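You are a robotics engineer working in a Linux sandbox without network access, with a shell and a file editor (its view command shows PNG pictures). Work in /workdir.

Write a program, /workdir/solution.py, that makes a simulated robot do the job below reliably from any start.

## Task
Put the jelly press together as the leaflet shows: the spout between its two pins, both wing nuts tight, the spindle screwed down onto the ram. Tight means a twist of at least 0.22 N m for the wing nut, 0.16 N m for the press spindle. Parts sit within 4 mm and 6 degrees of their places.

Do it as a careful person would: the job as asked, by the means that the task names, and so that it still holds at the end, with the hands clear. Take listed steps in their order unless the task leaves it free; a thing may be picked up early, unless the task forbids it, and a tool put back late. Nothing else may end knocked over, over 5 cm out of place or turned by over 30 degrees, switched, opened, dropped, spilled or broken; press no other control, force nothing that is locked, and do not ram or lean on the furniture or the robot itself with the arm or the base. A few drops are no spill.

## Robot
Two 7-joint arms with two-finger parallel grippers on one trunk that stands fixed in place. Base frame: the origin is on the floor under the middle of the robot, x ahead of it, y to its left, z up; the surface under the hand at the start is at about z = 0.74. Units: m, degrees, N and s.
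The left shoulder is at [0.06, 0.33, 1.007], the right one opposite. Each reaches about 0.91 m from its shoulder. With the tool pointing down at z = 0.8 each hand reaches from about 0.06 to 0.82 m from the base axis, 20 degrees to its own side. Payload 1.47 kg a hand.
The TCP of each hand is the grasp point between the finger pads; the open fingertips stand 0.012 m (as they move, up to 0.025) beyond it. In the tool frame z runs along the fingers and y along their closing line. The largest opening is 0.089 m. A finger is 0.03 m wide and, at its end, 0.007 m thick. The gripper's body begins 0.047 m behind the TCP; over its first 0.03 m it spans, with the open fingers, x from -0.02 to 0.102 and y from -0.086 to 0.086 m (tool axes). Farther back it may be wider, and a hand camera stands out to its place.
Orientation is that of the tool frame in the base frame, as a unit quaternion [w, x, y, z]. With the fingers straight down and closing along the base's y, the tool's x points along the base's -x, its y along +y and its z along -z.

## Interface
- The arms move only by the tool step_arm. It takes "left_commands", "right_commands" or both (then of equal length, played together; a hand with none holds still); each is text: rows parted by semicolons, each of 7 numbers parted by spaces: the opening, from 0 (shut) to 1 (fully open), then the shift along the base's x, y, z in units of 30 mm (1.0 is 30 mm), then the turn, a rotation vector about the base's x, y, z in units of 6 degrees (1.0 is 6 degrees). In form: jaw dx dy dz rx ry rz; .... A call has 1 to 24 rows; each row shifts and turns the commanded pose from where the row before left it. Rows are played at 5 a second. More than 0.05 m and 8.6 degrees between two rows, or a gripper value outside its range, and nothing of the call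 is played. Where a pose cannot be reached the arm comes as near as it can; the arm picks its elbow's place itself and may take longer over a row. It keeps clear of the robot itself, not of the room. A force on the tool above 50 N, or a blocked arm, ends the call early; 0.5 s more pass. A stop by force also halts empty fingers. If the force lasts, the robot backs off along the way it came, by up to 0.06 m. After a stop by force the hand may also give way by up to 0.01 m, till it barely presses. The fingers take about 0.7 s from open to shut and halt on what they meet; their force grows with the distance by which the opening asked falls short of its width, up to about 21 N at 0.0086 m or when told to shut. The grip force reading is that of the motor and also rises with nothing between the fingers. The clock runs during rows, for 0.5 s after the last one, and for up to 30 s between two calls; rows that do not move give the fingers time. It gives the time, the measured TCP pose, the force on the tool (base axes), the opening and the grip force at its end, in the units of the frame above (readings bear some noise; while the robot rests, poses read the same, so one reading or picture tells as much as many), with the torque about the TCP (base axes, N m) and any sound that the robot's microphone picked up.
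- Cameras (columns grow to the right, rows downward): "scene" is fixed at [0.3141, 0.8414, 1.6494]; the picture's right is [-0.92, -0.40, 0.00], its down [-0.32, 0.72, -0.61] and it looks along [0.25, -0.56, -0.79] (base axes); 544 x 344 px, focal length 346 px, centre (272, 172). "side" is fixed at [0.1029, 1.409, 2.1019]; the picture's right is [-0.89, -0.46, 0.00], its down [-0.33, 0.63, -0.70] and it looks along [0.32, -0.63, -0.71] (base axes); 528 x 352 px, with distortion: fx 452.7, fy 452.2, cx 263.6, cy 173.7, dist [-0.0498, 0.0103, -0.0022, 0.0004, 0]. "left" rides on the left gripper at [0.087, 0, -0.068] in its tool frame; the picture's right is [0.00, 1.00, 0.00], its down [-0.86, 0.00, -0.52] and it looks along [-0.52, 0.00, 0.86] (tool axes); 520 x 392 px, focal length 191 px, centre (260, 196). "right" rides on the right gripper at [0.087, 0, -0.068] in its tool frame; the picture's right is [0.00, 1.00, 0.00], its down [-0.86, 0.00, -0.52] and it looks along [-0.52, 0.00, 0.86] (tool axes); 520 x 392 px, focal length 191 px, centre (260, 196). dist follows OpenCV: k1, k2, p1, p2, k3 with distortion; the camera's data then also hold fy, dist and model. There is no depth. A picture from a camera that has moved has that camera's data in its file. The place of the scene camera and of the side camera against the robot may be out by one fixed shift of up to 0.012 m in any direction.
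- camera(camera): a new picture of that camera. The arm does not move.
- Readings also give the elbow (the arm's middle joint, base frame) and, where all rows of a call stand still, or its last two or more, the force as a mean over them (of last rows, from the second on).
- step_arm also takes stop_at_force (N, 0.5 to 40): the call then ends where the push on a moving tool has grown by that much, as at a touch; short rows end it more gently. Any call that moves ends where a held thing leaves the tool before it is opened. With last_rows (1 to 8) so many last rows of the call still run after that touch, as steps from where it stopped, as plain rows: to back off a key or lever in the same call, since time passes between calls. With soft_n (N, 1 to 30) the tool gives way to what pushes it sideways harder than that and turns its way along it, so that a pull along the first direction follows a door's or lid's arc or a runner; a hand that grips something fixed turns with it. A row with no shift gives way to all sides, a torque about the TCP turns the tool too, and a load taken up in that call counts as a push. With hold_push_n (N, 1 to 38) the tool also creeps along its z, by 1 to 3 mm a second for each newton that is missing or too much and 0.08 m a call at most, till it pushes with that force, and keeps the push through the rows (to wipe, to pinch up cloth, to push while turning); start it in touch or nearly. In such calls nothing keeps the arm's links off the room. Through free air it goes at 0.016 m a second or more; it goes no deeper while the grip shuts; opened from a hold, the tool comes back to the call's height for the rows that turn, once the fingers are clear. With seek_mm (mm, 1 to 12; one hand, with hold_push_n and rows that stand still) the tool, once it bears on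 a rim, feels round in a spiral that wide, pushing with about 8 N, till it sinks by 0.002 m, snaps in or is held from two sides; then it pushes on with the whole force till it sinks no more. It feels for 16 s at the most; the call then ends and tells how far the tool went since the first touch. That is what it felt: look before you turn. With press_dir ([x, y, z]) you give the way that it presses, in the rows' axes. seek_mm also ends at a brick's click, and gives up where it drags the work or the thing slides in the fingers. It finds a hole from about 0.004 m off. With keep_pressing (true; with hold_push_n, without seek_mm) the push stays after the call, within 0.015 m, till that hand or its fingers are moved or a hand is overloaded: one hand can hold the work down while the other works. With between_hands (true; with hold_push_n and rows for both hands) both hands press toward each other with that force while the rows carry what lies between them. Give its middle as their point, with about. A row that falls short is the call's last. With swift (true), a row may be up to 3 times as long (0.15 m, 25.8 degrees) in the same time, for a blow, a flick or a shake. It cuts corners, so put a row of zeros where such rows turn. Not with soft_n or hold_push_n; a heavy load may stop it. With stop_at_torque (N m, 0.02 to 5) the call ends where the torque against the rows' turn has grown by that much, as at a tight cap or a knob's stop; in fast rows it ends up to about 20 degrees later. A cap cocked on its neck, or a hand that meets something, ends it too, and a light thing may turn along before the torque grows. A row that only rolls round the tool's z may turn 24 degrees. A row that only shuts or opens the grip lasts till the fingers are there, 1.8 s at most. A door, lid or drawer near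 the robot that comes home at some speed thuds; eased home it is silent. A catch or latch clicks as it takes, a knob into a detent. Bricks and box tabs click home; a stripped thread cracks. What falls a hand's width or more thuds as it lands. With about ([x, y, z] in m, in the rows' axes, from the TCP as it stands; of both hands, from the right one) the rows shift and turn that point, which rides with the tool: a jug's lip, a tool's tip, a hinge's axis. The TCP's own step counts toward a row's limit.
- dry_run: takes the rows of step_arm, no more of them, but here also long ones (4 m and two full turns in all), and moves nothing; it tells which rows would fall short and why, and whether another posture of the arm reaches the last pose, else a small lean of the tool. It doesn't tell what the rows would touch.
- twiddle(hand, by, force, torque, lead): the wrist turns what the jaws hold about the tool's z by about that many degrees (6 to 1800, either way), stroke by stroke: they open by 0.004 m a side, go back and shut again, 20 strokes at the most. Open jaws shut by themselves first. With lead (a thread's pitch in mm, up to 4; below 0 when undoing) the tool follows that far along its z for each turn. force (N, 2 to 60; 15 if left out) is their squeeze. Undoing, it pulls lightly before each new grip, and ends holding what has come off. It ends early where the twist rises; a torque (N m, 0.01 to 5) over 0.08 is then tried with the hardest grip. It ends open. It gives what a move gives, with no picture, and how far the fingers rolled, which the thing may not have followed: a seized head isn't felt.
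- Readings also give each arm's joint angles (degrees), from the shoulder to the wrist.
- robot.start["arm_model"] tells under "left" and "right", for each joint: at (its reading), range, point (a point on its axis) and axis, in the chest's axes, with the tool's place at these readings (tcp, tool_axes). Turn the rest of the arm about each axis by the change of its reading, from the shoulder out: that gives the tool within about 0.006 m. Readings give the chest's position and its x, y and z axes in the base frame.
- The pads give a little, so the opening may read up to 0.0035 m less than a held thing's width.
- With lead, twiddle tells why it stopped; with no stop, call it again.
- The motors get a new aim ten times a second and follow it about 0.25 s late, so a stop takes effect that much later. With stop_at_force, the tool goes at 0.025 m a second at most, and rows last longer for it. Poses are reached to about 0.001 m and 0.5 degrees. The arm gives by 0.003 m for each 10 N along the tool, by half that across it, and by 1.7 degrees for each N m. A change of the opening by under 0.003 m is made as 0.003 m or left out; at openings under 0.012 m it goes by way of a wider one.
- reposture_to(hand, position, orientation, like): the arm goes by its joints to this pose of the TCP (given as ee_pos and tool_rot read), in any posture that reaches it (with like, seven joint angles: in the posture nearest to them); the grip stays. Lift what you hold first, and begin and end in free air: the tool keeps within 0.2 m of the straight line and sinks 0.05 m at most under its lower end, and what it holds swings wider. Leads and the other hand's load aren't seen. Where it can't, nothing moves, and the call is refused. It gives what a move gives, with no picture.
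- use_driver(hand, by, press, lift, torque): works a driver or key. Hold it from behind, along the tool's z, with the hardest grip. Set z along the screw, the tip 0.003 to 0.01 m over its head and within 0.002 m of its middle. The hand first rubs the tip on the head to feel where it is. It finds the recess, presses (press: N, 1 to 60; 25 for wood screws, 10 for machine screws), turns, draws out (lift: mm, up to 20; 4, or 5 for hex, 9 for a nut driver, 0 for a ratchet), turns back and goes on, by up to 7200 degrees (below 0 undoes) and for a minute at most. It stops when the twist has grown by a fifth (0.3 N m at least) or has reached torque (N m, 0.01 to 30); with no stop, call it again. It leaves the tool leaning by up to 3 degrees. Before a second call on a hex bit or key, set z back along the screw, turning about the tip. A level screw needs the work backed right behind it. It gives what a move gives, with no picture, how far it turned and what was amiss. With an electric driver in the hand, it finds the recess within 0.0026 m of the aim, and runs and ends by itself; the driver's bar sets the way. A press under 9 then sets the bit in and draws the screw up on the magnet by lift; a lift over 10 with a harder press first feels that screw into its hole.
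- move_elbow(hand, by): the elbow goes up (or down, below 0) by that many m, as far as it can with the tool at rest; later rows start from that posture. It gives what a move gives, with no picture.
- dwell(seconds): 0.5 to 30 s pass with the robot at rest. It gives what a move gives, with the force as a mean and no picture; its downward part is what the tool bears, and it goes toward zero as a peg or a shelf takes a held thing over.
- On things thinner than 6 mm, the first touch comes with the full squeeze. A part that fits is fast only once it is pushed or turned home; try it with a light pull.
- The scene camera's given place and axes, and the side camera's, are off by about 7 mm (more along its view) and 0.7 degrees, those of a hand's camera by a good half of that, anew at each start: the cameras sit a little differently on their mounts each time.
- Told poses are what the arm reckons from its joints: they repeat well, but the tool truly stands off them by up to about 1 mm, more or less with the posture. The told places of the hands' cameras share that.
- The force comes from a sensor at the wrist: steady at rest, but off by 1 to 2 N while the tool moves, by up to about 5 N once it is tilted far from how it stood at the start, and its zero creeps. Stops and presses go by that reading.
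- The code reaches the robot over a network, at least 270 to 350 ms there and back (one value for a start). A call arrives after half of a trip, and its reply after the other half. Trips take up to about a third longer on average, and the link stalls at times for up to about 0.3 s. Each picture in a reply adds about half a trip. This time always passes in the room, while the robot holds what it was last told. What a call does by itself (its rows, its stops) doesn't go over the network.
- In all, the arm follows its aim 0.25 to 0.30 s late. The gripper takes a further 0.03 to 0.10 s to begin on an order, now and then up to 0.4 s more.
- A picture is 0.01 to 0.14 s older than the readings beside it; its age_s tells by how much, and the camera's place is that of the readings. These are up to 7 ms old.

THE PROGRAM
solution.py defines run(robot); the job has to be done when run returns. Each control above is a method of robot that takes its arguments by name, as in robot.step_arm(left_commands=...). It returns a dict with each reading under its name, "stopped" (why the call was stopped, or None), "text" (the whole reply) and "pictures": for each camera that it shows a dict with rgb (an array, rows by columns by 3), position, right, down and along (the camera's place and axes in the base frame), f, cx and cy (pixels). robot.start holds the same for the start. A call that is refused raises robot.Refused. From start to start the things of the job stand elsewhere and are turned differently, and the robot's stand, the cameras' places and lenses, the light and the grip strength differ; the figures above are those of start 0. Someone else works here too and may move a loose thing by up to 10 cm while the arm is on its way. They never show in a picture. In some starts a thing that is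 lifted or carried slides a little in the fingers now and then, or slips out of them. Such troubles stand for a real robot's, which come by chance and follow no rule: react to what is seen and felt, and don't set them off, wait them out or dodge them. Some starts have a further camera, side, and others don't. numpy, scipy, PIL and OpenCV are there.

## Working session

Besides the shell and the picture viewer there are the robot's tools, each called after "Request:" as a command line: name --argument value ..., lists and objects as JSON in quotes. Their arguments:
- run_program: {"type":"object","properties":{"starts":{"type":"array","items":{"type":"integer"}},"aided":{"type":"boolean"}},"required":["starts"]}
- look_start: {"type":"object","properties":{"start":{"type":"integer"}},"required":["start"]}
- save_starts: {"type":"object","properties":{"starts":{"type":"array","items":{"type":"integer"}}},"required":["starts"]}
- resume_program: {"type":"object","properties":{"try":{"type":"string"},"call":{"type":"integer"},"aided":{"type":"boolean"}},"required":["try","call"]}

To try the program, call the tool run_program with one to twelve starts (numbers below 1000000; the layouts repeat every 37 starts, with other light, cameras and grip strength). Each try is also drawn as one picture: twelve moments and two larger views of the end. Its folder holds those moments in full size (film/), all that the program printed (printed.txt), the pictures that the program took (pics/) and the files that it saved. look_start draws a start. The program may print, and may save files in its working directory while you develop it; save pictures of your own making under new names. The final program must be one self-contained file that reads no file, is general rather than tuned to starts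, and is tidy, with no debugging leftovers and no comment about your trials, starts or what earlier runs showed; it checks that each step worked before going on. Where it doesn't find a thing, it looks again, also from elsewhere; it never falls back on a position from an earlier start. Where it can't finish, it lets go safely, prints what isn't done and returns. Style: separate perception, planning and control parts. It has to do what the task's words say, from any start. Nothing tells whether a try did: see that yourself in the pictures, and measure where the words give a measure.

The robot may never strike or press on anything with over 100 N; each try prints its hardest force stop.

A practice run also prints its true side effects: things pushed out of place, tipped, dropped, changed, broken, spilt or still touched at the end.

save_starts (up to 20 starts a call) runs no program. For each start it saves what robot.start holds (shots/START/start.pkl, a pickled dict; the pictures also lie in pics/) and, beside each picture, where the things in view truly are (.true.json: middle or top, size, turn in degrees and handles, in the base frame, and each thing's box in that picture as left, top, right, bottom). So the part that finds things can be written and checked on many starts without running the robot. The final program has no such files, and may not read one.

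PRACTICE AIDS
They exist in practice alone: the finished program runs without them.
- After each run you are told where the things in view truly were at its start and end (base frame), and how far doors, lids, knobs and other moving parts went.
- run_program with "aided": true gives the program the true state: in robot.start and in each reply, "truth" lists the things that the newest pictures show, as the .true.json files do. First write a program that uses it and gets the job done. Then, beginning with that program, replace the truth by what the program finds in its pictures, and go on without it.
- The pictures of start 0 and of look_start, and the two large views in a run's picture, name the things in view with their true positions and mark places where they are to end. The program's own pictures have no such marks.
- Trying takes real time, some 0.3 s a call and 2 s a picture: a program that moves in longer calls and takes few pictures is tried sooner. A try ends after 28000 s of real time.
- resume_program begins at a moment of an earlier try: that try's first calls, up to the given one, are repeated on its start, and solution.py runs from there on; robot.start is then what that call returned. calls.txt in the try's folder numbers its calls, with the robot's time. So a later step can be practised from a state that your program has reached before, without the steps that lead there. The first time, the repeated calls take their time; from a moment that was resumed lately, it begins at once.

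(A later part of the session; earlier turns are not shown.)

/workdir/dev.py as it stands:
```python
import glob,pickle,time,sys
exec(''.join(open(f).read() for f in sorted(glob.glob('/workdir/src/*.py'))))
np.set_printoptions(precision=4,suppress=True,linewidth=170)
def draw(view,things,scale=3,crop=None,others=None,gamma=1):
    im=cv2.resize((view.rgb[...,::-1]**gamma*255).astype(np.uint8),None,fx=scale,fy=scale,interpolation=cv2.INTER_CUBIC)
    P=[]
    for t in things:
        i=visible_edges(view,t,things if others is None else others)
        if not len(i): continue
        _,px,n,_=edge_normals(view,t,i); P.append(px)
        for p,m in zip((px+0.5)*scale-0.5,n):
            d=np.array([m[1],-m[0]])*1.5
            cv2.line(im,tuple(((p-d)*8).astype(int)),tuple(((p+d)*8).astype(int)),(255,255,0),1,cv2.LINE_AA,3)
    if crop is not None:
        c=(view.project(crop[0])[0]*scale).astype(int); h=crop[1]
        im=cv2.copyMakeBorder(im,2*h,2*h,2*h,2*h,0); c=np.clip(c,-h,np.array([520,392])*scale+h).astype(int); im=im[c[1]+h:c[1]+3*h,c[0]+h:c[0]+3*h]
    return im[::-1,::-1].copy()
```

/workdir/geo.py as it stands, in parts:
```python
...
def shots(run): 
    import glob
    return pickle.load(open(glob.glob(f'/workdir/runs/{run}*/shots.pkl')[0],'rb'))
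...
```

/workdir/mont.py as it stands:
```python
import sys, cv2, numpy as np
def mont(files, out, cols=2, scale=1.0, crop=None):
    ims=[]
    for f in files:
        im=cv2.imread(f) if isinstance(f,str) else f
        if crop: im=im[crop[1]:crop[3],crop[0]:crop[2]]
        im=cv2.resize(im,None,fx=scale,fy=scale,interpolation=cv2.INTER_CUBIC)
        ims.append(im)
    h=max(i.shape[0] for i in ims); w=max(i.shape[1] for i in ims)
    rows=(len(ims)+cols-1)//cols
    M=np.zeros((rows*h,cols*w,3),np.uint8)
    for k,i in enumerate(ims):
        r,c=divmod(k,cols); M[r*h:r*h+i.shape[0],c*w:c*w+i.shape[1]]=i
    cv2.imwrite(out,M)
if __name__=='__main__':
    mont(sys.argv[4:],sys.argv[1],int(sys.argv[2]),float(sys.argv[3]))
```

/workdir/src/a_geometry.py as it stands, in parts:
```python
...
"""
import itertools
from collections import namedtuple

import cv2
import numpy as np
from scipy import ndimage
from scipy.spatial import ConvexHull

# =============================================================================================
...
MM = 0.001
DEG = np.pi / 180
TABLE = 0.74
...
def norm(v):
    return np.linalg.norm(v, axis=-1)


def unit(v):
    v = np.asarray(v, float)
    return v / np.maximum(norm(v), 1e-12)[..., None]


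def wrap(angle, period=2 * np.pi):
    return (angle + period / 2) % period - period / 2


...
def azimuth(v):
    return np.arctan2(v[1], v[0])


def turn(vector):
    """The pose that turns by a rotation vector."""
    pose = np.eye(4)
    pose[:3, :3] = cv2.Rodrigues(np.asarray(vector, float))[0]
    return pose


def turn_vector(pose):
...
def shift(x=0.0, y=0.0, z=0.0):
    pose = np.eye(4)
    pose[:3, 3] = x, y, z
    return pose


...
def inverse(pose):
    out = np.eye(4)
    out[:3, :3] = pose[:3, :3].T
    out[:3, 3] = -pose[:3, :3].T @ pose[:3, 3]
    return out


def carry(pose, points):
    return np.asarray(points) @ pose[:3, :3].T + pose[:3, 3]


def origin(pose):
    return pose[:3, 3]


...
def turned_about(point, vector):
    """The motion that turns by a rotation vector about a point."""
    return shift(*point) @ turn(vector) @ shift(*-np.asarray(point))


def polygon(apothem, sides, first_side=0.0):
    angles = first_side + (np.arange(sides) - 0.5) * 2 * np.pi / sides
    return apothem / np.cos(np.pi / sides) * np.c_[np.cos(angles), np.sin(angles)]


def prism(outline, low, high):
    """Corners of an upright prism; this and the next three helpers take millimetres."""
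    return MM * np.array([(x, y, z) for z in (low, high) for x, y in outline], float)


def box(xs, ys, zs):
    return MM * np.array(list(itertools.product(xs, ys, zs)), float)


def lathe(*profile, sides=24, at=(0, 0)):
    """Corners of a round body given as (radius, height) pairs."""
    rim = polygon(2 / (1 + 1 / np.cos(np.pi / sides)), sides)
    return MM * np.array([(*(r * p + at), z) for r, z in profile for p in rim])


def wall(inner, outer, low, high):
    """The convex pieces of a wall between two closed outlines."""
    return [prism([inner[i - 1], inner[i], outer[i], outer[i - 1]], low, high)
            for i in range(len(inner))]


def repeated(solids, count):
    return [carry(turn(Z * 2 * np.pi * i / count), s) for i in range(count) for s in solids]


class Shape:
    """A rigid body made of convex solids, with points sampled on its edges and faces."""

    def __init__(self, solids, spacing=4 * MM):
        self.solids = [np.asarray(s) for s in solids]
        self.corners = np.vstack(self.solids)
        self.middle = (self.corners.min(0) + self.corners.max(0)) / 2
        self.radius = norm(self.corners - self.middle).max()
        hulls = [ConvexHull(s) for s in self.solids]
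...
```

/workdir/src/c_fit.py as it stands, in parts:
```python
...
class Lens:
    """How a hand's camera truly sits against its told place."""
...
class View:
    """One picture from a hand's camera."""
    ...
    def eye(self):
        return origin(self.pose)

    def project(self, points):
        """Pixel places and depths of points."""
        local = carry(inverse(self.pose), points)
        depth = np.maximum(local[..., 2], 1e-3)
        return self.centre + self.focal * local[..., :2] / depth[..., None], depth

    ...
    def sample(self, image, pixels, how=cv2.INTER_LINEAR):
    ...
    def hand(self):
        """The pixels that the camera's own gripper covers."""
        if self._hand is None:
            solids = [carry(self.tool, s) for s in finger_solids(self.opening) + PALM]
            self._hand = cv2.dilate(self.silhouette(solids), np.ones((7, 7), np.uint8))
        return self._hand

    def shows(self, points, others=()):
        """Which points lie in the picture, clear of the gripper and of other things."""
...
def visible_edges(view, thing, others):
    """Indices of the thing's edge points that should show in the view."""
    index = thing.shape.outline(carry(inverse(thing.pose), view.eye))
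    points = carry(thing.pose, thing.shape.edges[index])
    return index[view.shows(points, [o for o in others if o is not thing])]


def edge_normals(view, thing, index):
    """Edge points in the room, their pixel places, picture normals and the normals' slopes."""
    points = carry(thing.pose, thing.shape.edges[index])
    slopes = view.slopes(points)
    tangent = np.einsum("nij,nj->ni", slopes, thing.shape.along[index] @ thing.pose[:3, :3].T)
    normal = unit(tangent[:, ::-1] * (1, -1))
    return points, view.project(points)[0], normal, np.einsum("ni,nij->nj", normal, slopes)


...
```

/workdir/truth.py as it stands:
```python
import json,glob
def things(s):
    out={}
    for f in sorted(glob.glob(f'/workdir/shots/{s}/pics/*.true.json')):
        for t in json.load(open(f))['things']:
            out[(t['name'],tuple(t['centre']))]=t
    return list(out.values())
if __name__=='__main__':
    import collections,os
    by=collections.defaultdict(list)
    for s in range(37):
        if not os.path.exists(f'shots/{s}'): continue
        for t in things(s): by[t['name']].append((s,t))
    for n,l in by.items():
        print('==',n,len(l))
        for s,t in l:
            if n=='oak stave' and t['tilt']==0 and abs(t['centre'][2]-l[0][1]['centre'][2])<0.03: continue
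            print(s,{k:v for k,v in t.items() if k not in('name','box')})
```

View /workdir/v/a.png

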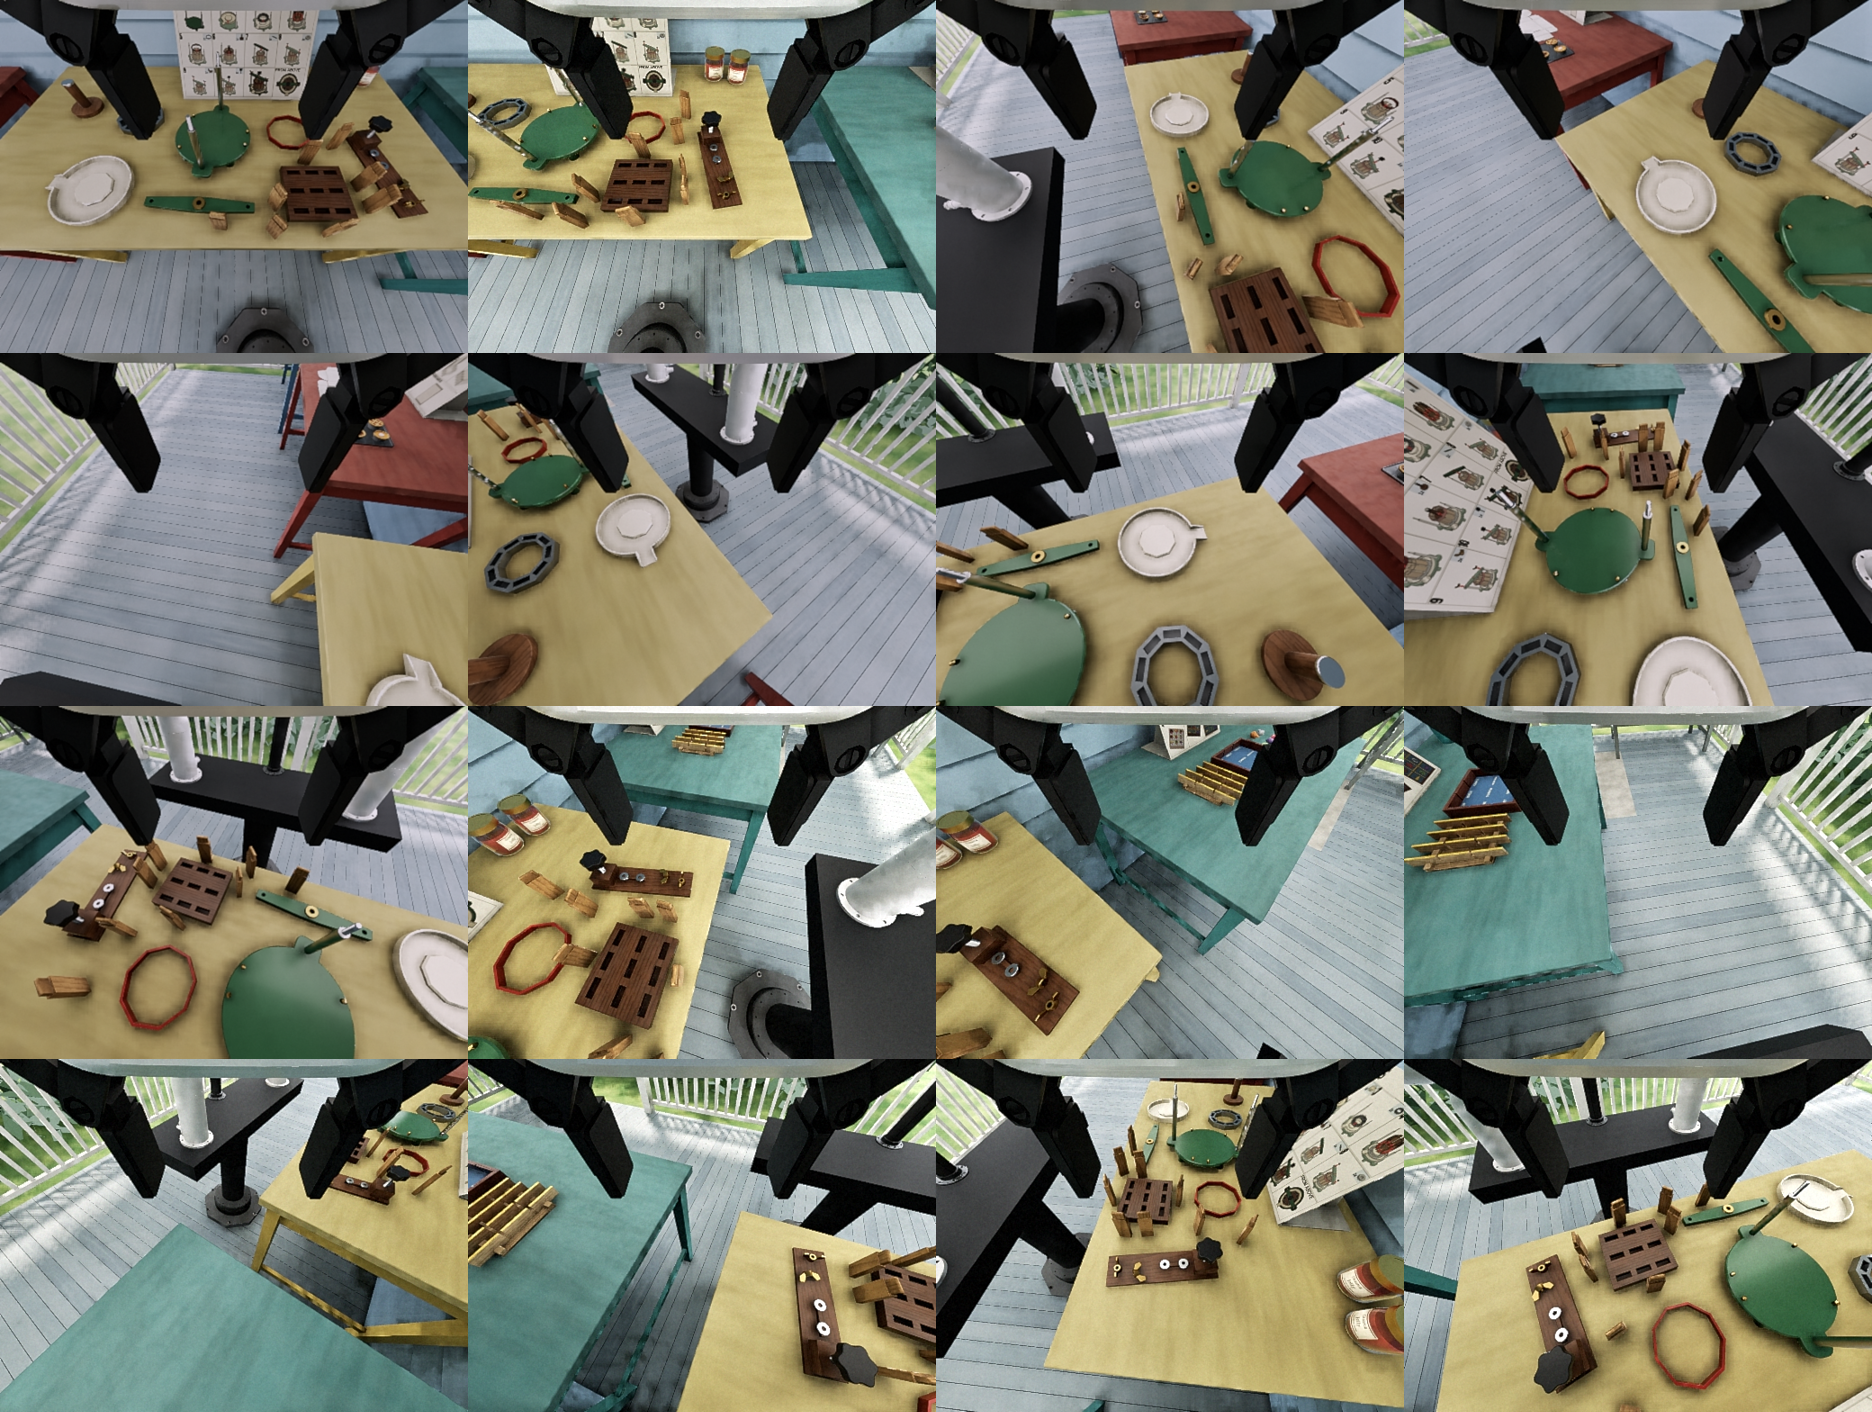

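```bash
cd /workdir; cut -c1-220 runs/007_start70/printed.txt | sed -n 12,75p; python -c "
from geo import *; from mont import mont
S=shots('008_start74')
mont([cv2.resize(S[i]['rgb'][::-1,::-1,::-1][y:y+100,x:x+120],None,fx=5,fy=5,interpolation=cv2.INTER_CUBIC) for i,x,y in ((10,30,240),(13,330,190),(14,170,190))],'v/a.png',3)
"
```

```text
left [0.45 0.3  1.05] err [ 0.   0.3 -0.3] [-0.2 -0.2 -0.1] q [8.6, -17.3, -3.8, 121.0, -0.9, 76.0, -84.9] pred [  8 -17  -3 121  -1  76 -85] t 49.0
small 0 [ 0.  -0.5  0.2] [0.0, -0.707, 0.708, -0.002]
small 0 [0. 0. 0.] [0.0, -0.707, 0.708, -0.002]
small 0.3 [0. 0. 0.] [0.0, -0.707, 0.708, -0.002]
small 0.3 [1.  0.6 0.3] [0.0, -0.707, 0.708, -0.002]
small 0.3 [-0.1 -0.1  0. ] [0.0, -0.707, 0.708, -0.002]
small -0.3 [0. 0. 0.] [0.0, -0.707, 0.708, -0.002]
small -0.6 [-0.8 -0.2 -0.3] [0.0, -0.707, 0.708, -0.002]
small 1 [0.8 0.2 0.1] [0.0, -0.707, 0.708, -0.002]
small 1 [ 1.2  0.2 -0.1] [0.0, -0.707, 0.708, -0.002]
small -2 [-2.2 -0.7  0.1] [0.0, -0.707, 0.708, -0.002]
small 0 [-0.1  0.1  0. ] [0.0, -0.707, 0.708, -0.002]
small 5 [ 5.8  0.1 -0.4] [0.0, -0.707, 0.708, -0.002]
small -5 [-5.5  0.1  0.3] [0.001, -0.707, 0.708, -0.002]
small 0 [ 0.1  0.1 -0.1] [0.0, -0.707, 0.708, -0.002]
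z -3 [ 0.3 -0.1 -3.4] [0.0, -0.707, 0.708, -0.002]
z -10 [ 0.  -0.4 -9.7] [0.0, -0.707, 0.708, -0.002]
z -20 [ -0.3   0.3 -20. ] [0.0, -0.707, 0.708, -0.002]
z -20 [  0.2  -0.2 -19.9] [0.0, -0.707, 0.708, -0.002]
z 20 [-0.4  0.  19.6] [0.001, -0.707, 0.708, -0.002]
z 20 [ 0.3  0.1 21. ] [0.001, -0.707, 0.708, -0.002]
z 10 [-0.3  0.2  9.3] [0.001, -0.707, 0.708, -0.002]
z 3 [-0.1 -0.2  3.1] [0.0, -0.707, 0.708, -0.002]
zslow -3 [ 0.1  0.  -3. ] [0.0, -0.707, 0.708, -0.002] [0.3, -0.1, 0.0]
zslow -10 [ -0.2   0.  -10.4] [0.0, -0.707, 0.708, -0.002] [0.1, -0.1, 0.1]
zslow -20 [  0.3  -0.1 -19.8] [0.0, -0.707, 0.708, -0.002] [0.2, -0.2, 0.0]
zslow -20 [  0.1   0.3 -20.1] [0.0, -0.707, 0.708, -0.002] [0.2, -0.2, 0.3]
zslow 20 [ 0.2  0.  19.9] [0.0, -0.707, 0.708, -0.002] [0.3, 0.0, -0.1]
zslow 20 [-0.5 -0.1 20.4] [0.0, -0.707, 0.708, -0.002] [0.1, -0.1, 0.1]
zslow 10 [0.  0.2 9.7] [0.0, -0.707, 0.708, -0.002] [-0.1, 0.0, -0.1]
zslow 3 [0.  0.  3.3] [0.0, -0.707, 0.708, -0.002] [0.3, 0.1, 0.0]
clock: 89.0
left_ee_pos: [0.4499, 0.3002, 1.0498]
left_tool_rot: [0.0, -0.707, 0.708, -0.002]
left_contact_force: [0.3, 0.1, 0.0]
left_mean force: [0.25, 0.08, -0.01]
left_ft_torque: [-0.02, 0.05, -0.01]
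left_grip_width: 0.0133
left_grasp_force: 0.1
left_joint angles: [8.9, -17.4, -3.9, 121.1, -1.1, 76.0, -84.7]
left_elbow: [0.023, 0.3389, 1.3019]
right_ee_pos: [0.4203, -0.3499, 1.1206]
right_tool_rot: [0.001, 0.707, -0.707, -0.002]
right_contact_force: [0.2, 0.0, -0.1]
right_mean force: [0.17, 0.02, 0.03]
right_ft_torque: [0.0, 0.04, 0.0]
right_grip_width: 0.0887
right_grasp_force: 0.0
right_joint angles: [9.9, -22.0, -10.1, 113.0, -3.7, 88.9, 90.6]
right_elbow: [0.0009, -0.3502, 1.2982]
left joints allow a turn about the tool's z of: [100.0, -270.0]
chest position: [-0.0, 0.0, 1.0068]
chest axes: [[1.0, 0.0, 0.0], [0.0, 1.0, 0.0], [0.0, 0.0, 1.0]]
0 0.0 20.2 90.3
0.05 0.0041 0.1 91.6
0.1 0.0081 0.1 92.9
0.13 0.0119 0.0 94.5
0.16 0.0148 0.1 96.1
0.2 0.018 0.0 97.7
0.3 0.0267 0.0 99.0
0.5 0.0447 0.1 100.5
0.1 0.0081 0.1 101.9
```

View /workdir/v/a.png

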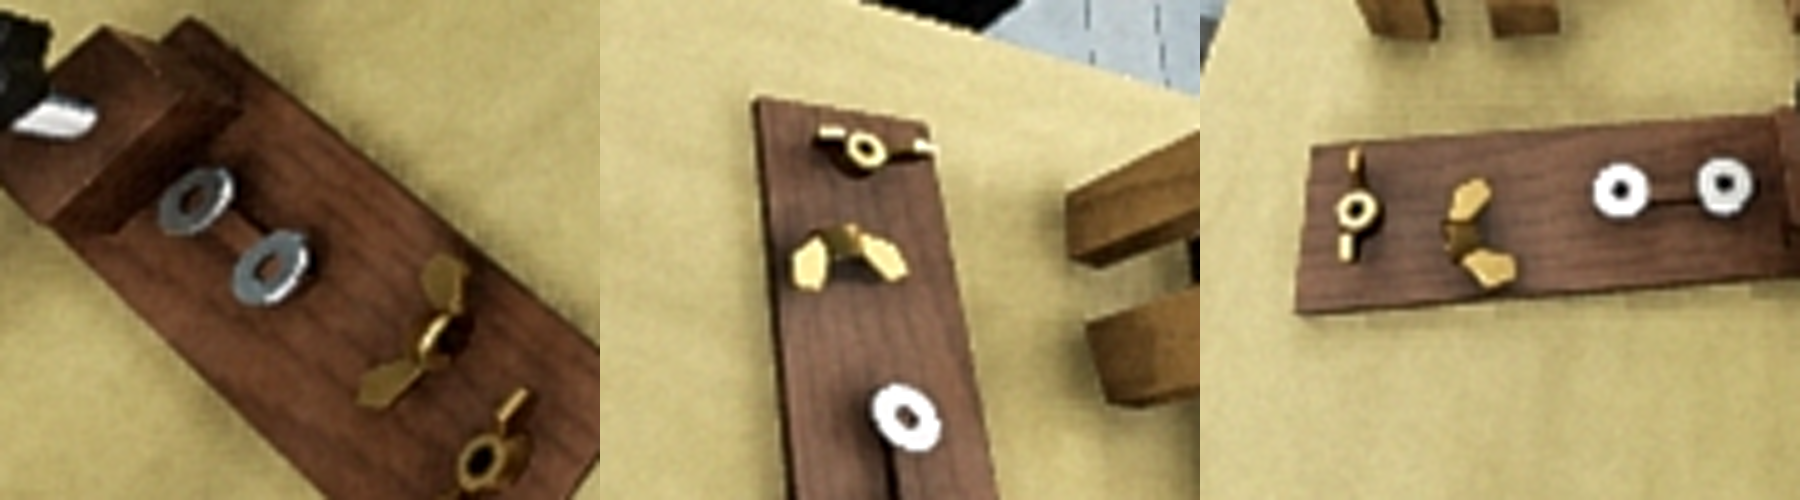

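```bash
cd /workdir; cat runs/008_start74/pics/000_left.json; echo; python - <<'E'
import re
s=open('src/a_geometry.py').read()
s=s[:s.index('class Shape:')]
s=s.replace('''import itertools
from collections import namedtuple

import cv2
import numpy as np
from scipy import ndimage
from scipy.spatial import ConvexHull
''','''import copy
import itertools
from collections import namedtuple
from functools import cached_property, lru_cache

import cv2
import numpy as np
from scipy import ndimage
from scipy.spatial import ConvexHull, cKDTree
''')
s=s.replace('''def polygon(''','''def apart(first, second):
    """The distance and the angle between two poses."""
    return norm(origin(first) - origin(second)), norm(turn_vector(inverse(first) @ second))


def raised(pose, height):
    return shift(z=height) @ pose


def polygon(''')
s+='''Edges = namedtuple("Edges", "points along first second sharp")
Faces = namedtuple("Faces", "points normals")


class Shape:
    """A rigid body made of convex solids, with points sampled on its edges and faces."""

    def __init__(self, solids, spacing=4 * MM):
        self.solids, self.spacing = solids, spacing
        self.corners = np.vstack(solids)
        self.low, self.high = self.corners.min(0), self.corners.max(0)
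        self.middle = (self.low + self.high) / 2
        self.radius = norm(self.corners - self.middle).max()
        self.hulls = [ConvexHull(s) for s in solids]
        planes = [np.unique(h.equations.round(6), axis=0) for h in self.hulls]
        self.planes = np.vstack(planes)
        self.first_plane = np.cumsum([0] + [len(p) for p in planes[:-1]])

    @cached_property
    def edges(self):
        rows = []
        for hull in self.hulls:
            for i, neighbours in enumerate(hull.neighbors):
                for j in neighbours[neighbours > i]:
                    first, second = hull.equations[[i, j], :3]
                    if first @ second > 0.9995:
                        continue
                    a, b = hull.points[np.intersect1d(hull.simplices[i], hull.simplices[j])]
                    count = max(1, round(norm(b - a) / self.spacing))
                    rows += [(a + (b - a) * (k + 0.5) / count, unit(b - a), first, second)
                             for k in range(count)]
        points, along, first, second = np.array(rows).transpose(1, 0, 2)
        around = [np.cos(a) * unit(first + second) + np.sin(a) * unit(first - second)
                  for a in np.linspace(0.1, 6.4, 12, endpoint=False)]
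        buried = sum(self.distance(points + 0.3 * MM * way) < 0 for way in around)
        own = sum((np.sum(way * first, 1) < 0) & (np.sum(way * second, 1) < 0) for way in around)
        real = (buried <= own) | (buried < 5) | ((buried > 7) & (buried < 11))
        sharp = np.sum(first * second, 1) < 0.6
        return Edges(*(column[real] for column in (points, along, first, second, sharp)))

    @cached_property
    def faces(self):
        corners = np.vstack([h.points[h.simplices] for h in self.hulls])
        normals = np.vstack([h.equations[:, :3] for h in self.hulls])
        area = norm(np.cross(corners[:, 1] - corners[:, 0], corners[:, 2] - corners[:, 0])) / 2
        count = int(area.sum() / (1.25 * self.spacing) ** 2) + 1
        face = np.searchsorted(np.cumsum(area), (np.arange(count) + 0.5) * area.sum() / count)
        chance = np.random.default_rng(0)
        points = np.einsum("ni,nij->nj", chance.dirichlet(np.ones(3), count), corners[face])
        outer = chance.permutation(
            np.flatnonzero(self.distance(points + 0.3 * MM * normals[face]) > 0))
        return Faces(points[outer], normals[face][outer])

    @cached_property
    def cloud(self):
        return np.vstack([self.faces.points, self.edges.points, self.corners])

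    def distance(self, points):
        """A lower bound of each point's distance from the body; negative inside it."""
        heights = points @ self.planes[:, :3].T + self.planes[:, 3]
        return np.maximum.reduceat(heights, self.first_plane, axis=1).min(1)

    def gap(self, points, enough):
        """The least distance of any of the points, or enough if all are farther."""
        near = points[np.all((points > self.low - enough) & (points < self.high + enough), 1)]
        return min(enough, self.distance(near).min()) if len(near) else enough

    def hides(self, eye, points, grow=-0.3 * MM):
        """Which points the body, grown by a margin, hides from the eye."""
        planes = self.planes.astype(np.float32)
        start = (planes[:, :3] @ eye + planes[:, 3] - grow).astype(np.float32)
        rate = (points - eye).astype(np.float32) @ planes[:, :3].T
        crossing = -start / np.where(np.abs(rate) < 1e-9, 1e-9, rate)
        enter = np.maximum.reduceat(np.where(rate <= -1e-9, crossing, 0), self.first_plane, axis=1)
        leave = np.minimum.reduceat(np.where(rate > -1e-9, crossing, 1), self.first_plane, axis=1)
        return (np.maximum(enter, 0) < np.minimum(leave, 1)).any(1)

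    def outline(self, eye):
        """Indices of the edge points that show as lines from the eye."""
        edges = self.edges
        sight = eye - edges.points
        first, second = (np.sum(n * sight, 1) > 0 for n in (edges.first, edges.second))
        index = np.flatnonzero((first != second) | (first & edges.sharp))
        return index[~self.hides(eye, edges.points[index])]
'''
open('src/a_geometry.py','w').write(s)
s=open('src/c_fit.py').read()
s=s.replace('thing.shape.edges[index]','thing.shape.edges.points[index]').replace('thing.shape.along[index] @ thing.pose[:3, :3].T)','thing.shape.edges.along[index] @ thing.pose[:3, :3].T)')
s=s.replace("finger_solids(self.opening) + PALM]","gripper(self.opening).solids[:9]]")
open('src/c_fit.py','w').write(s)
E
cat > src/b_parts.py <<'E'


# Part models. Each has its origin in the middle of its foot, and z up as it is assembled.

POST = 112 * MM           # from the stand's middle to each post, along its x
PLATE = 32 * MM           # height of the stand's plate
POST_TOP = 160 * MM       # height of the shoulders that bear the yoke
STUD_TOP = 190 * MM
SOCKET = 56 * MM          # from the ring's middle to each socket's middle
NINTH = 40 * DEG


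def bored(inner, outer, low, high, at=(0, 0), sides=12):
    return wall(polygon(inner, sides) + at, polygon(outer, sides) + at, low, high)


def stand_solids():
    ear = [(x, y * side) for x, y in ((90, 24), (122, 24), (132, 20), (136, 10))
           for side in (1, -1)]
    half = [prism(ear, 20, 32), lathe((7.5, 32), (7.5, 160), at=(112, 0), sides=16),
            lathe((3.8, 160), (3.8, 190), at=(112, 0), sides=12)]
    half += [lathe((3, 32), (3, 38.5), (1.2, 43), at=at, sides=8)
             for at in ((24.2, -95.4), (62.5, 74))]
    return [lathe((104, 20), (104, 32), sides=40)] + half + [s * (-1, 1, 1) for s in half]


def pan_solids():
    def arc(radius, height):
        gap = np.arcsin(15.7 / radius)
        angles = np.linspace(gap, 2 * np.pi - gap, 35)
        return MM * np.c_[radius * np.cos(angles), radius * np.sin(angles), 0 * angles + height]

    arcs = np.array([arc(88, 19.5), arc(92.2, 19.5), arc(85.7, 0), arc(81.3, 0)])
    rim = [arcs[:, i:i + 2].reshape(-1, 3) for i in range(34)]
    spout = [box((80, 122), (-15.7, 15.7), (0, 4))]
    spout += [box((83, 122), (15.7 * side, 18.7 * side), (0, 16)) for side in (1, -1)]
    boss = np.vstack([prism(polygon(43, 9), 4, 4), prism(polygon(40.4, 9), 12, 12)])
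    return rim + spout + [lathe((83, 0), (83, 4), sides=36), boss]


def ring_solids():
    slope = np.tan(NINTH / 2)

    def band(inner, outer, height):
        return prism([(r, r * slope * side) for r in (inner, outer) for side in (1, -1)], 0, height)

    webs = [prism([(r, side * y) for r in (49.7, 62.4) for y in (16, r * slope)], 4, 18)
            for side in (1, -1)]
    return repeated([band(44, 49.7, 18), band(49.7, 62.4, 4), band(62.4, 68, 18)] + webs, 9)


def stave_solids():
    return [box((-15.4, 15.4), (-6, 6), (0, 77.5)),
            np.vstack([box((-13.5, 13.5), (-3.1, 3.1), (77.5, 93)),
                       box((-12.2, 12.2), (-1.6, 1.6), (95.3,))])]


def yoke_solids():
    def edge(*xs):
        return [(x, np.interp(x, (20, 128), (17.4, 10.7))) for x in xs]

    def across(*xs):
        return prism([(x, y * side) for x, y in edge(*xs) for side in (1, -1)], 0, 16)

    half = [across(8, 20, 106), across(118, 128), box((-8, 8), (8, 17.4), (0, 16))]
    half += [prism([(x, y * side) for x, w in edge(106, 118) for y in (6, w)], 0, 16)
             for side in (1, -1)]
    return repeated(half + bored(4.8, 8.6, 0, 16, (112, 0)), 2) + bored(5.8, 13.4, 0, 22, sides=16)


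def nut_solids():
    rings = ((4.1, 0), (4.1, 12.2), (9, 0), (6.9, 12.2))
    hub = [MM * np.array([(*polygon(r, 12)[j], z) for r, z in rings for j in (i - 1, i)])
           for i in range(12)]
    wing = [(r, y, z) for r, z in ((6.6, 1.6), (21, 9.5), (22.4, 21.2), (14.3, 22.6), (6.2, 10.9))
            for y in (-1.6, 1.6)]
    return hub + repeated([MM * np.array(wing)], 2)


def spindle_solids():
    lobe = [(0, 0), (18.3, -10.6), (25.9, -3.1), (25.9, 3.1), (18.3, 10.6)]
    return [lathe((5.8, 0), (5.8, 60), sides=12)] + repeated([prism(lobe, 60, 74.6)], 6)


def rack_solids():
    xs = (-70, -57, -43, -7, 7, 43, 57, 70)
    ys = (-75, -62.6, -29.4, -16.6, 16.6, 29.4, 62.6, 75)
    bars = [box(xs[i:i + 2], (-75, 75), (0, 22)) for i in (0, 2, 4, 6)]
    return bars + [box(xs[i:i + 2], ys[j:j + 2], (0, 22)) for i in (1, 3, 5) for j in (0, 2, 4, 6)]


def board_solids():
    return [box((-125, 125), (-35.8, 35.8), (0, 8)), box((70, 120), (-25, 25), (8, 35)),
            box((-4.7, 59.7), (-3.7, 3.7), (8, 16))]


SHAPES = {
    "stand": Shape(stand_solids()),
    "pan": Shape(pan_solids()),
    "ring": Shape(ring_solids(), 3 * MM),
    "stave": Shape(stave_solids(), 2.5 * MM),
    "hoop": Shape(wall(polygon(60, 9), polygon(64.4, 9), 0, 16), 3 * MM),
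    "ram": Shape([lathe((47.7, 0), (47.7, 15), sides=32), lathe((15.4, 15), (15.4, 90)),
                  lathe((16, 90), (16, 96))]),
    "yoke": Shape(yoke_solids(), 3 * MM),
    "washer": Shape(bored(4.2, 10.7, 0, 4, sides=16), 1.5 * MM),
    "nut": Shape(nut_solids(), 1.5 * MM),
    "spindle": Shape(spindle_solids(), 2.5 * MM),
    "rack": Shape(rack_solids()),
    "board": Shape(board_solids()),
}

# The gripper, in the tool frame.

WIDEST = 0.089
DOWN = np.diag([-1.0, 1.0, -1.0, 1.0])


def finger_length(opening):
    """How far the fingertips stand beyond the TCP."""
    return np.sqrt(0.055 ** 2 - (opening / 2 - 0.009) ** 2) - 0.0299


@lru_cache(maxsize=None)
def gripper_shape(millimetres):
    pad, tip = millimetres / 2, finger_length(millimetres * MM) / MM
    finger = [box((-15, 15), (pad, pad + 7), (tip - 8, tip)),
              box((-15, 15), (pad, pad + 12.5), (tip - 46, tip - 7)),
              MM * np.array([(x, pad + y, tip - z) for x in (-14, 14) for y, z in
                             ((4, 40), (13, 40), (26, 52), (42, 60), (42, 70), (4, 66))]),
              MM * np.array([(x, y, z) for x in (-14, 14) for y, z in
                             ((pad + 3, tip - 46), (12, -76), (50, -85), (pad + 42, tip - 68))])]
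    body = [np.vstack([box((-22, 27), (-52, 52), (-46,)), box((-26, 32), (-54, 54), (-66,))]),
            np.vstack([box((-26, 32), (-54, 54), (-66,)), box((-38, 38), (-54, 54), (-150,))]),
            lathe((41, -250), (41, -150), sides=12), box((-59, -30), (-17, 17), (-124, -79)),
            box((72, 110), (-16, 16), (-101, -63)),
            np.vstack([box((30, 40), (-9, 9), (-135, -105)), box((80,), (-9, 9), (-100, -75))])]
    return Shape(finger + [s * (1, -1, 1) for s in finger] + body)


def gripper(opening):
    return gripper_shape(round(opening / MM))


def tool_pose(point, yaw, lean=np.zeros(3)):
    """A tool that points down with its camera facing yaw, then leans by a rotation vector."""
    return shift(*point) @ turn(lean) @ turn(Z * yaw) @ DOWN


def yaw_and_lean(tool):
    axis = np.cross(-Z, tool[:3, 2])
    lean = unit(axis) * np.arctan2(norm(axis), -tool[2, 2])
    return azimuth(-(turn(-lean) @ tool)[:3, 0]), lean
E
cat > src/f_route.py <<'E'


# =============================================================================================
# Planning: reach, clearance and routes
# =============================================================================================

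LONGEST_ARM = 0.642       # from shoulder to wrist, with the elbow still a little bent
FLANGE = 0.247            # from the TCP back to the level of the wrist joint
WRIST_OFFSET = 0.076      # from the tool's axis to the wrist joint
ROW_SHIFT, ROW_TURN = 0.035, 8 * DEG
OVER_LOOSE_THINGS = TABLE + 0.115
BERTH = 0.02              # clearance kept while crossing the table

Load = namedtuple("Load", "shape pose")


class Chain:
    """The joints of one arm."""

    def __init__(self, model, chest):
        self.zero, self.limits = np.radians(model["at"]), np.radians(model["range"])
        self.points = carry(chest, model["point"])
        self.axes = unit(np.array(model["axis"]) @ chest[:3, :3].T)
        self.shoulder = self.points[0]
        self.tool = chest @ shift(*model["tcp"])
        self.tool[:3, :3] = chest[:3, :3] @ np.array(model["tool_axes"]).T
        quarter, half = (np.array([turned_about(p, a * angle)
                                   for p, a in zip(self.points, self.axes)])
                         for angle in (np.pi / 2, np.pi))
        self.fixed = (np.eye(4) + half) / 2
        self.cosine, self.sine = np.eye(4) - self.fixed, quarter - self.fixed

    def forward(self, joints):
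        """The tool's pose, and a point and the direction of each joint's axis."""
        angles = (joints - self.zero)[:, None, None]
        frames = np.array(list(itertools.accumulate(
            self.fixed + np.cos(angles) * self.cosine + np.sin(angles) * self.sine, np.matmul)))
        points, axes = (np.einsum("nij,nj->ni", frames[:, :3, :3], v)
                        for v in (self.points, self.axes))
        return frames[-1] @ self.tool, points + frames[:, :3, 3], axes

    def solve(self, joints, tool):
        """The joints that the least motion leads to for this pose, or None."""
        for _ in range(12):
            now, points, axes = self.forward(joints)
            error = np.r_[origin(tool) - origin(now), turn_vector(tool @ inverse(now))]
            if norm(error) < 1e-3:
                inside = np.all(np.abs(joints - self.limits.mean(1))
                                < np.ptp(self.limits, axis=1) / 2 - 3 * DEG)
                return joints if inside else None
            slopes = np.hstack([np.cross(axes, origin(now) - points), axes])
            step = slopes @ np.linalg.solve(slopes.T @ slopes + 1e-4 * np.eye(6), error)
            joints = joints + step * min(1, 0.3 / np.abs(step).max())
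        return None

    def stretch(self, tool):
        """About how far the wrist stands from the shoulder at this pose."""
        back = self.shoulder - origin(tool) + FLANGE * tool[:3, 2]
        along = back @ tool[:3, 2]
        return np.hypot(along, norm(back - along * tool[:3, 2]) - WRIST_OFFSET)

    def wrist_play(self, tool):
        """About how far the last joint is from the gap in its range."""
        return abs(wrap(yaw_and_lean(tool)[0] - azimuth(origin(tool) - self.shoulder)))

    def pulled_in(self, tool):
        """The pose, drawn level toward the shoulder till it is within reach."""
        inward = unit((self.shoulder - origin(tool)) * (1, 1, 0))
        for _ in range(20):
            excess = self.stretch(tool) - LONGEST_ARM
            if excess < 0.1 * MM:
                break
            tool = shift(*inward * excess) @ tool
        return tool

    def balls(self, joints):
        """Middles of balls that cover the links; the first ones cover the column."""
        tool, points, _ = self.forward(joints)
        bones = [self.shoulder - 0.26 * Z, *points[[0, 2, 3, 4]],
                 origin(tool) - FLANGE * tool[:3, 2]]
        return np.vstack([np.linspace(a, b, n) for a, b, n in
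                          zip(bones, bones[1:], (7, 7, 2, 9, 3))])


class Room:
    """What a moving hand must keep clear of: points on things, and balls on the robot."""

    LINK = 0.06

    def __init__(self, points, robot_balls=()):
        self.points = np.reshape(points, (-1, 3))
        self.balls = np.reshape(robot_balls, (-1, 3))
        self.tree = cKDTree(self.points)

    def gap(self, shape, pose, enough=BERTH):
        """The clearance of a body from the things, the table aside."""
        near = self.tree.query_ball_point(carry(pose, shape.middle), shape.radius + enough,
                                          return_sorted=False)
        gap = shape.gap(carry(inverse(pose), self.points[near]), enough)
        return min(gap, shape.gap(carry(inverse(pose), self.balls), enough + self.LINK) - self.LINK)

    def hand_gap(self, tool, opening, load=None, enough=BERTH):
        gap = self.gap(gripper(opening), tool, enough)
        return min(gap, self.gap(load.shape, tool @ load.pose, enough)) if load else gap

    def links_clear(self, balls):
        """Whether an arm's moving links are clear of the table, the things and the robot."""
        balls = balls[14:]
        others = norm(balls[:, None] - self.balls[7:]).min(initial=1) - 2 * self.LINK
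        things = self.tree.query(balls, distance_upper_bound=0.1)[0].min() - self.LINK
        return min(others, things, balls[:, 2].min() - self.LINK - TABLE) > 0.005


def lowest(tool, opening, load=None):
    """The height of the lowest point of a hand and what it holds."""
    low = carry(tool, gripper(opening).corners)[:, 2].min()
    return min(low, carry(tool @ load.pose, load.shape.corners)[:, 2].min()) if load else low


def glide(start, end, spin=None, when=(0, 1), step=ROW_SHIFT):
    """Tool poses along a line, turning by spin about the vertical over a part of the way."""
    (yaw, lean), (last_yaw, last_lean) = yaw_and_lean(start), yaw_and_lean(end)
    spin = wrap(last_yaw - yaw) if spin is None else spin
    moves = norm(origin(end) - origin(start)) / step
    turns = 1.05 * np.hypot(spin, norm(last_lean - lean)) / ROW_TURN
    knots = np.unique([0, *when, 1])
    poses = []
    for a, b in zip(knots, knots[1:]):
        count = max(moves * (b - a), turns if a == when[0] else 0, 1e-6)
        for t in np.linspace(a, b, int(np.ceil(count)) + 1)[1:]:
            share = np.interp(t, when, (0, 1))
            poses.append(tool_pose(origin(start) + t * (origin(end) - origin(start)),
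                                   yaw + share * spin, lean + share * (last_lean - lean)))
    return poses


def follow(chain, joints, poses, room):
    """The joints at the end of a way, or None if the arm can't go it."""
    for pose in poses:
        joints = chain.solve(joints, pose)
        if joints is None or not room.links_clear(chain.balls(joints)):
            return None
    return joints


def find_route(chain, joints, start, goal, room, opening, load=None):
    """Poses that lead up, across and down to the goal, and the joints there; or None."""
    def column(foot, height):
        line = glide(foot, raised(foot, height - foot[2, 3]), step=0.02)
        return [foot] + [chain.pulled_in(pose) for pose in line]

    def clear(poses, margin):
        return all(room.hand_gap(pose, opening, load, margin + MM) >= margin for pose in poses)

    margins = [min(0.006, room.hand_gap(end, opening, load) - 0.7 * MM) for end in (start, goal)]
    base = max(end[2, 3] + max(0, OVER_LOOSE_THINGS - lowest(end, opening, load))
               for end in (start, goal))
    spin = wrap(yaw_and_lean(goal)[0] - yaw_and_lean(start)[0])
    for height in base + np.array([0, 0.02, 0.045, 0.07, 0.1, 0.14, 0.18, 0.23]):
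        up, down = column(start, height), column(goal, height)[::-1]
        if not (clear(up, margins[0]) and clear(down, margins[1])):
            return None
        for way, when in itertools.product((spin, spin - np.copysign(2 * np.pi, spin)),
                                           ((0, 1), (0.5, 1), (0, 0.5))):
            across = [chain.pulled_in(pose) for pose in glide(up[-1], down[0], way, when)]
            if min(lowest(pose, opening, load) for pose in across) < OVER_LOOSE_THINGS - 0.01:
                continue
            if clear(across, BERTH - MM):
                poses = up[1:] + across + down[1:]
                end = follow(chain, joints, poses, room)
                if end is not None:
                    return poses, end
    return None
E
cat > src/h_arm.py <<'E'


# =============================================================================================
# Control: one arm's motions and touches
# =============================================================================================


class Trouble(Exception):
    """A step did not work out; the text says which and how."""


def read_pose(reply, hand):
    w, *axis = unit(reply[hand + "_tool_rot"])
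    angle = wrap(2 * np.arctan2(norm(axis), w))
    return shift(*reply[hand + "_ee_pos"]) @ turn(unit(axis) * angle)


class Arm:
    """One arm with its gripper and camera."""

    def __init__(self, robot, hand):
        self.robot, self.hand = robot, hand
        chest = shift(*robot.start["chest position"])
        chest[:3, :3] = np.array(robot.start["chest axes"]).T
        self.chain = Chain(robot.start["arm_model"][hand], chest)
        self.lens = Lens()
        self.read(robot.start)
        self.jaw = self.opening

    def read(self, reply):
        self.reply = reply
        self.tool = read_pose(reply, self.hand)
        self.joints = np.radians(reply[self.hand + "_joint angles"])
        self.opening = reply[self.hand + "_grip_width"]
        self.force = np.array(reply[self.hand + "_contact_force"])
        self.torque = np.array(reply[self.hand + "_ft_torque"])

    def rows(self, steps, **options):
        """Play steps, each a shift and a rotation vector; tell why they were stopped, if so."""
        text = "; ".join(" ".join(f"{value:.4f}" for value in (
            np.clip(self.jaw / WIDEST, 0, 1), *step[:3] / 0.03, *step[3:] / (6 * DEG)))
            for step in np.reshape(steps, (-1, 6)))
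        self.read(self.robot.step_arm(**{self.hand + "_commands": text}, **options))
        return self.reply["stopped"]

    def travel(self, poses):
        """Go through poses in free air."""
        while poses:
            chunk, poses = [self.tool] + poses[:22], poses[22:]
            steps = [np.r_[origin(b) - origin(a), turn_vector(b @ inverse(a))]
                     for a, b in zip(chunk, chunk[1:])]
            stopped = self.rows(steps + [np.zeros(6)] * (not poses))
            distance, angle = apart(self.tool, chunk[-1])
            if stopped or distance > 0.008 or angle > 3 * DEG:
                raise Trouble(f"the {self.hand} arm did not arrive ({stopped or 'fell short'})")

    def set_jaw(self, opening):
        self.jaw = opening
        self.rows(np.zeros(6))

    def look(self):
        picture = self.robot.camera(camera=self.hand)["pictures"][self.hand]
        return View(picture, self.lens, self.opening)
E
```

```text
{"position": [0.3519, 0.1492, 1.1332], "right": [-0.0016, 1.0, -0.001], "down": [0.8553, 0.0018, 0.518], "along": [0.518, -0.0, -0.8553], "f": 190.9, "cx": 260.0, "cy": 196.0, "age_s": 0.033}
```

```bash
cd /workdir; cat > t1.py <<'E'
from dev import *
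from geo import start
from truth import things
from mont import mont
R=[]
for s in range(37):
    S=start(s); T=things(s); C=np.array([t['centre'] for t in T]); st=[t for t in T if 'stand' in t['name']][0]
    for h in HANDS:
        v=View(S['pictures'][h],Lens(),0.0888)
        hull=cv2.convexHull(C[:,:2].astype(np.float32))
        G=np.array([(x,y,0.74) for x in np.arange(0,1,0.01) for y in np.arange(-0.6,1,0.01) if cv2.pointPolygonTest(hull,(x,y),False)>0 and np.hypot(x-st['centre'][0],y-st['centre'][1])>0.17])
        G=G[v.shows(G)]
        c=v.sample(v.rgb,v.project(G)[0]); c=c[c.sum(1)>np.percentile(c.sum(1),45)]; m=np.median(c,0); R.append([*m,np.log(m[0]/m[1]),np.log(m[1]/m[2])])
R=np.array(R); print(np.percentile(R,[0,5,25,50,75,95,100],axis=0))
E
python t1.py
```

```text
[[ 0.5127  0.4976  0.3024 -0.0047  0.274 ]
 [ 0.5784  0.5342  0.3289  0.0151  0.336 ]
 [ 0.6502  0.5961  0.3759  0.0568  0.3999]
 [ 0.6989  0.6321  0.4163  0.092   0.4414]
 [ 0.7522  0.6898  0.4544  0.1192  0.4695]
 [ 0.8414  0.7836  0.5276  0.1609  0.499 ]
 [ 0.921   0.8525  0.618   0.1966  0.5272]]
```

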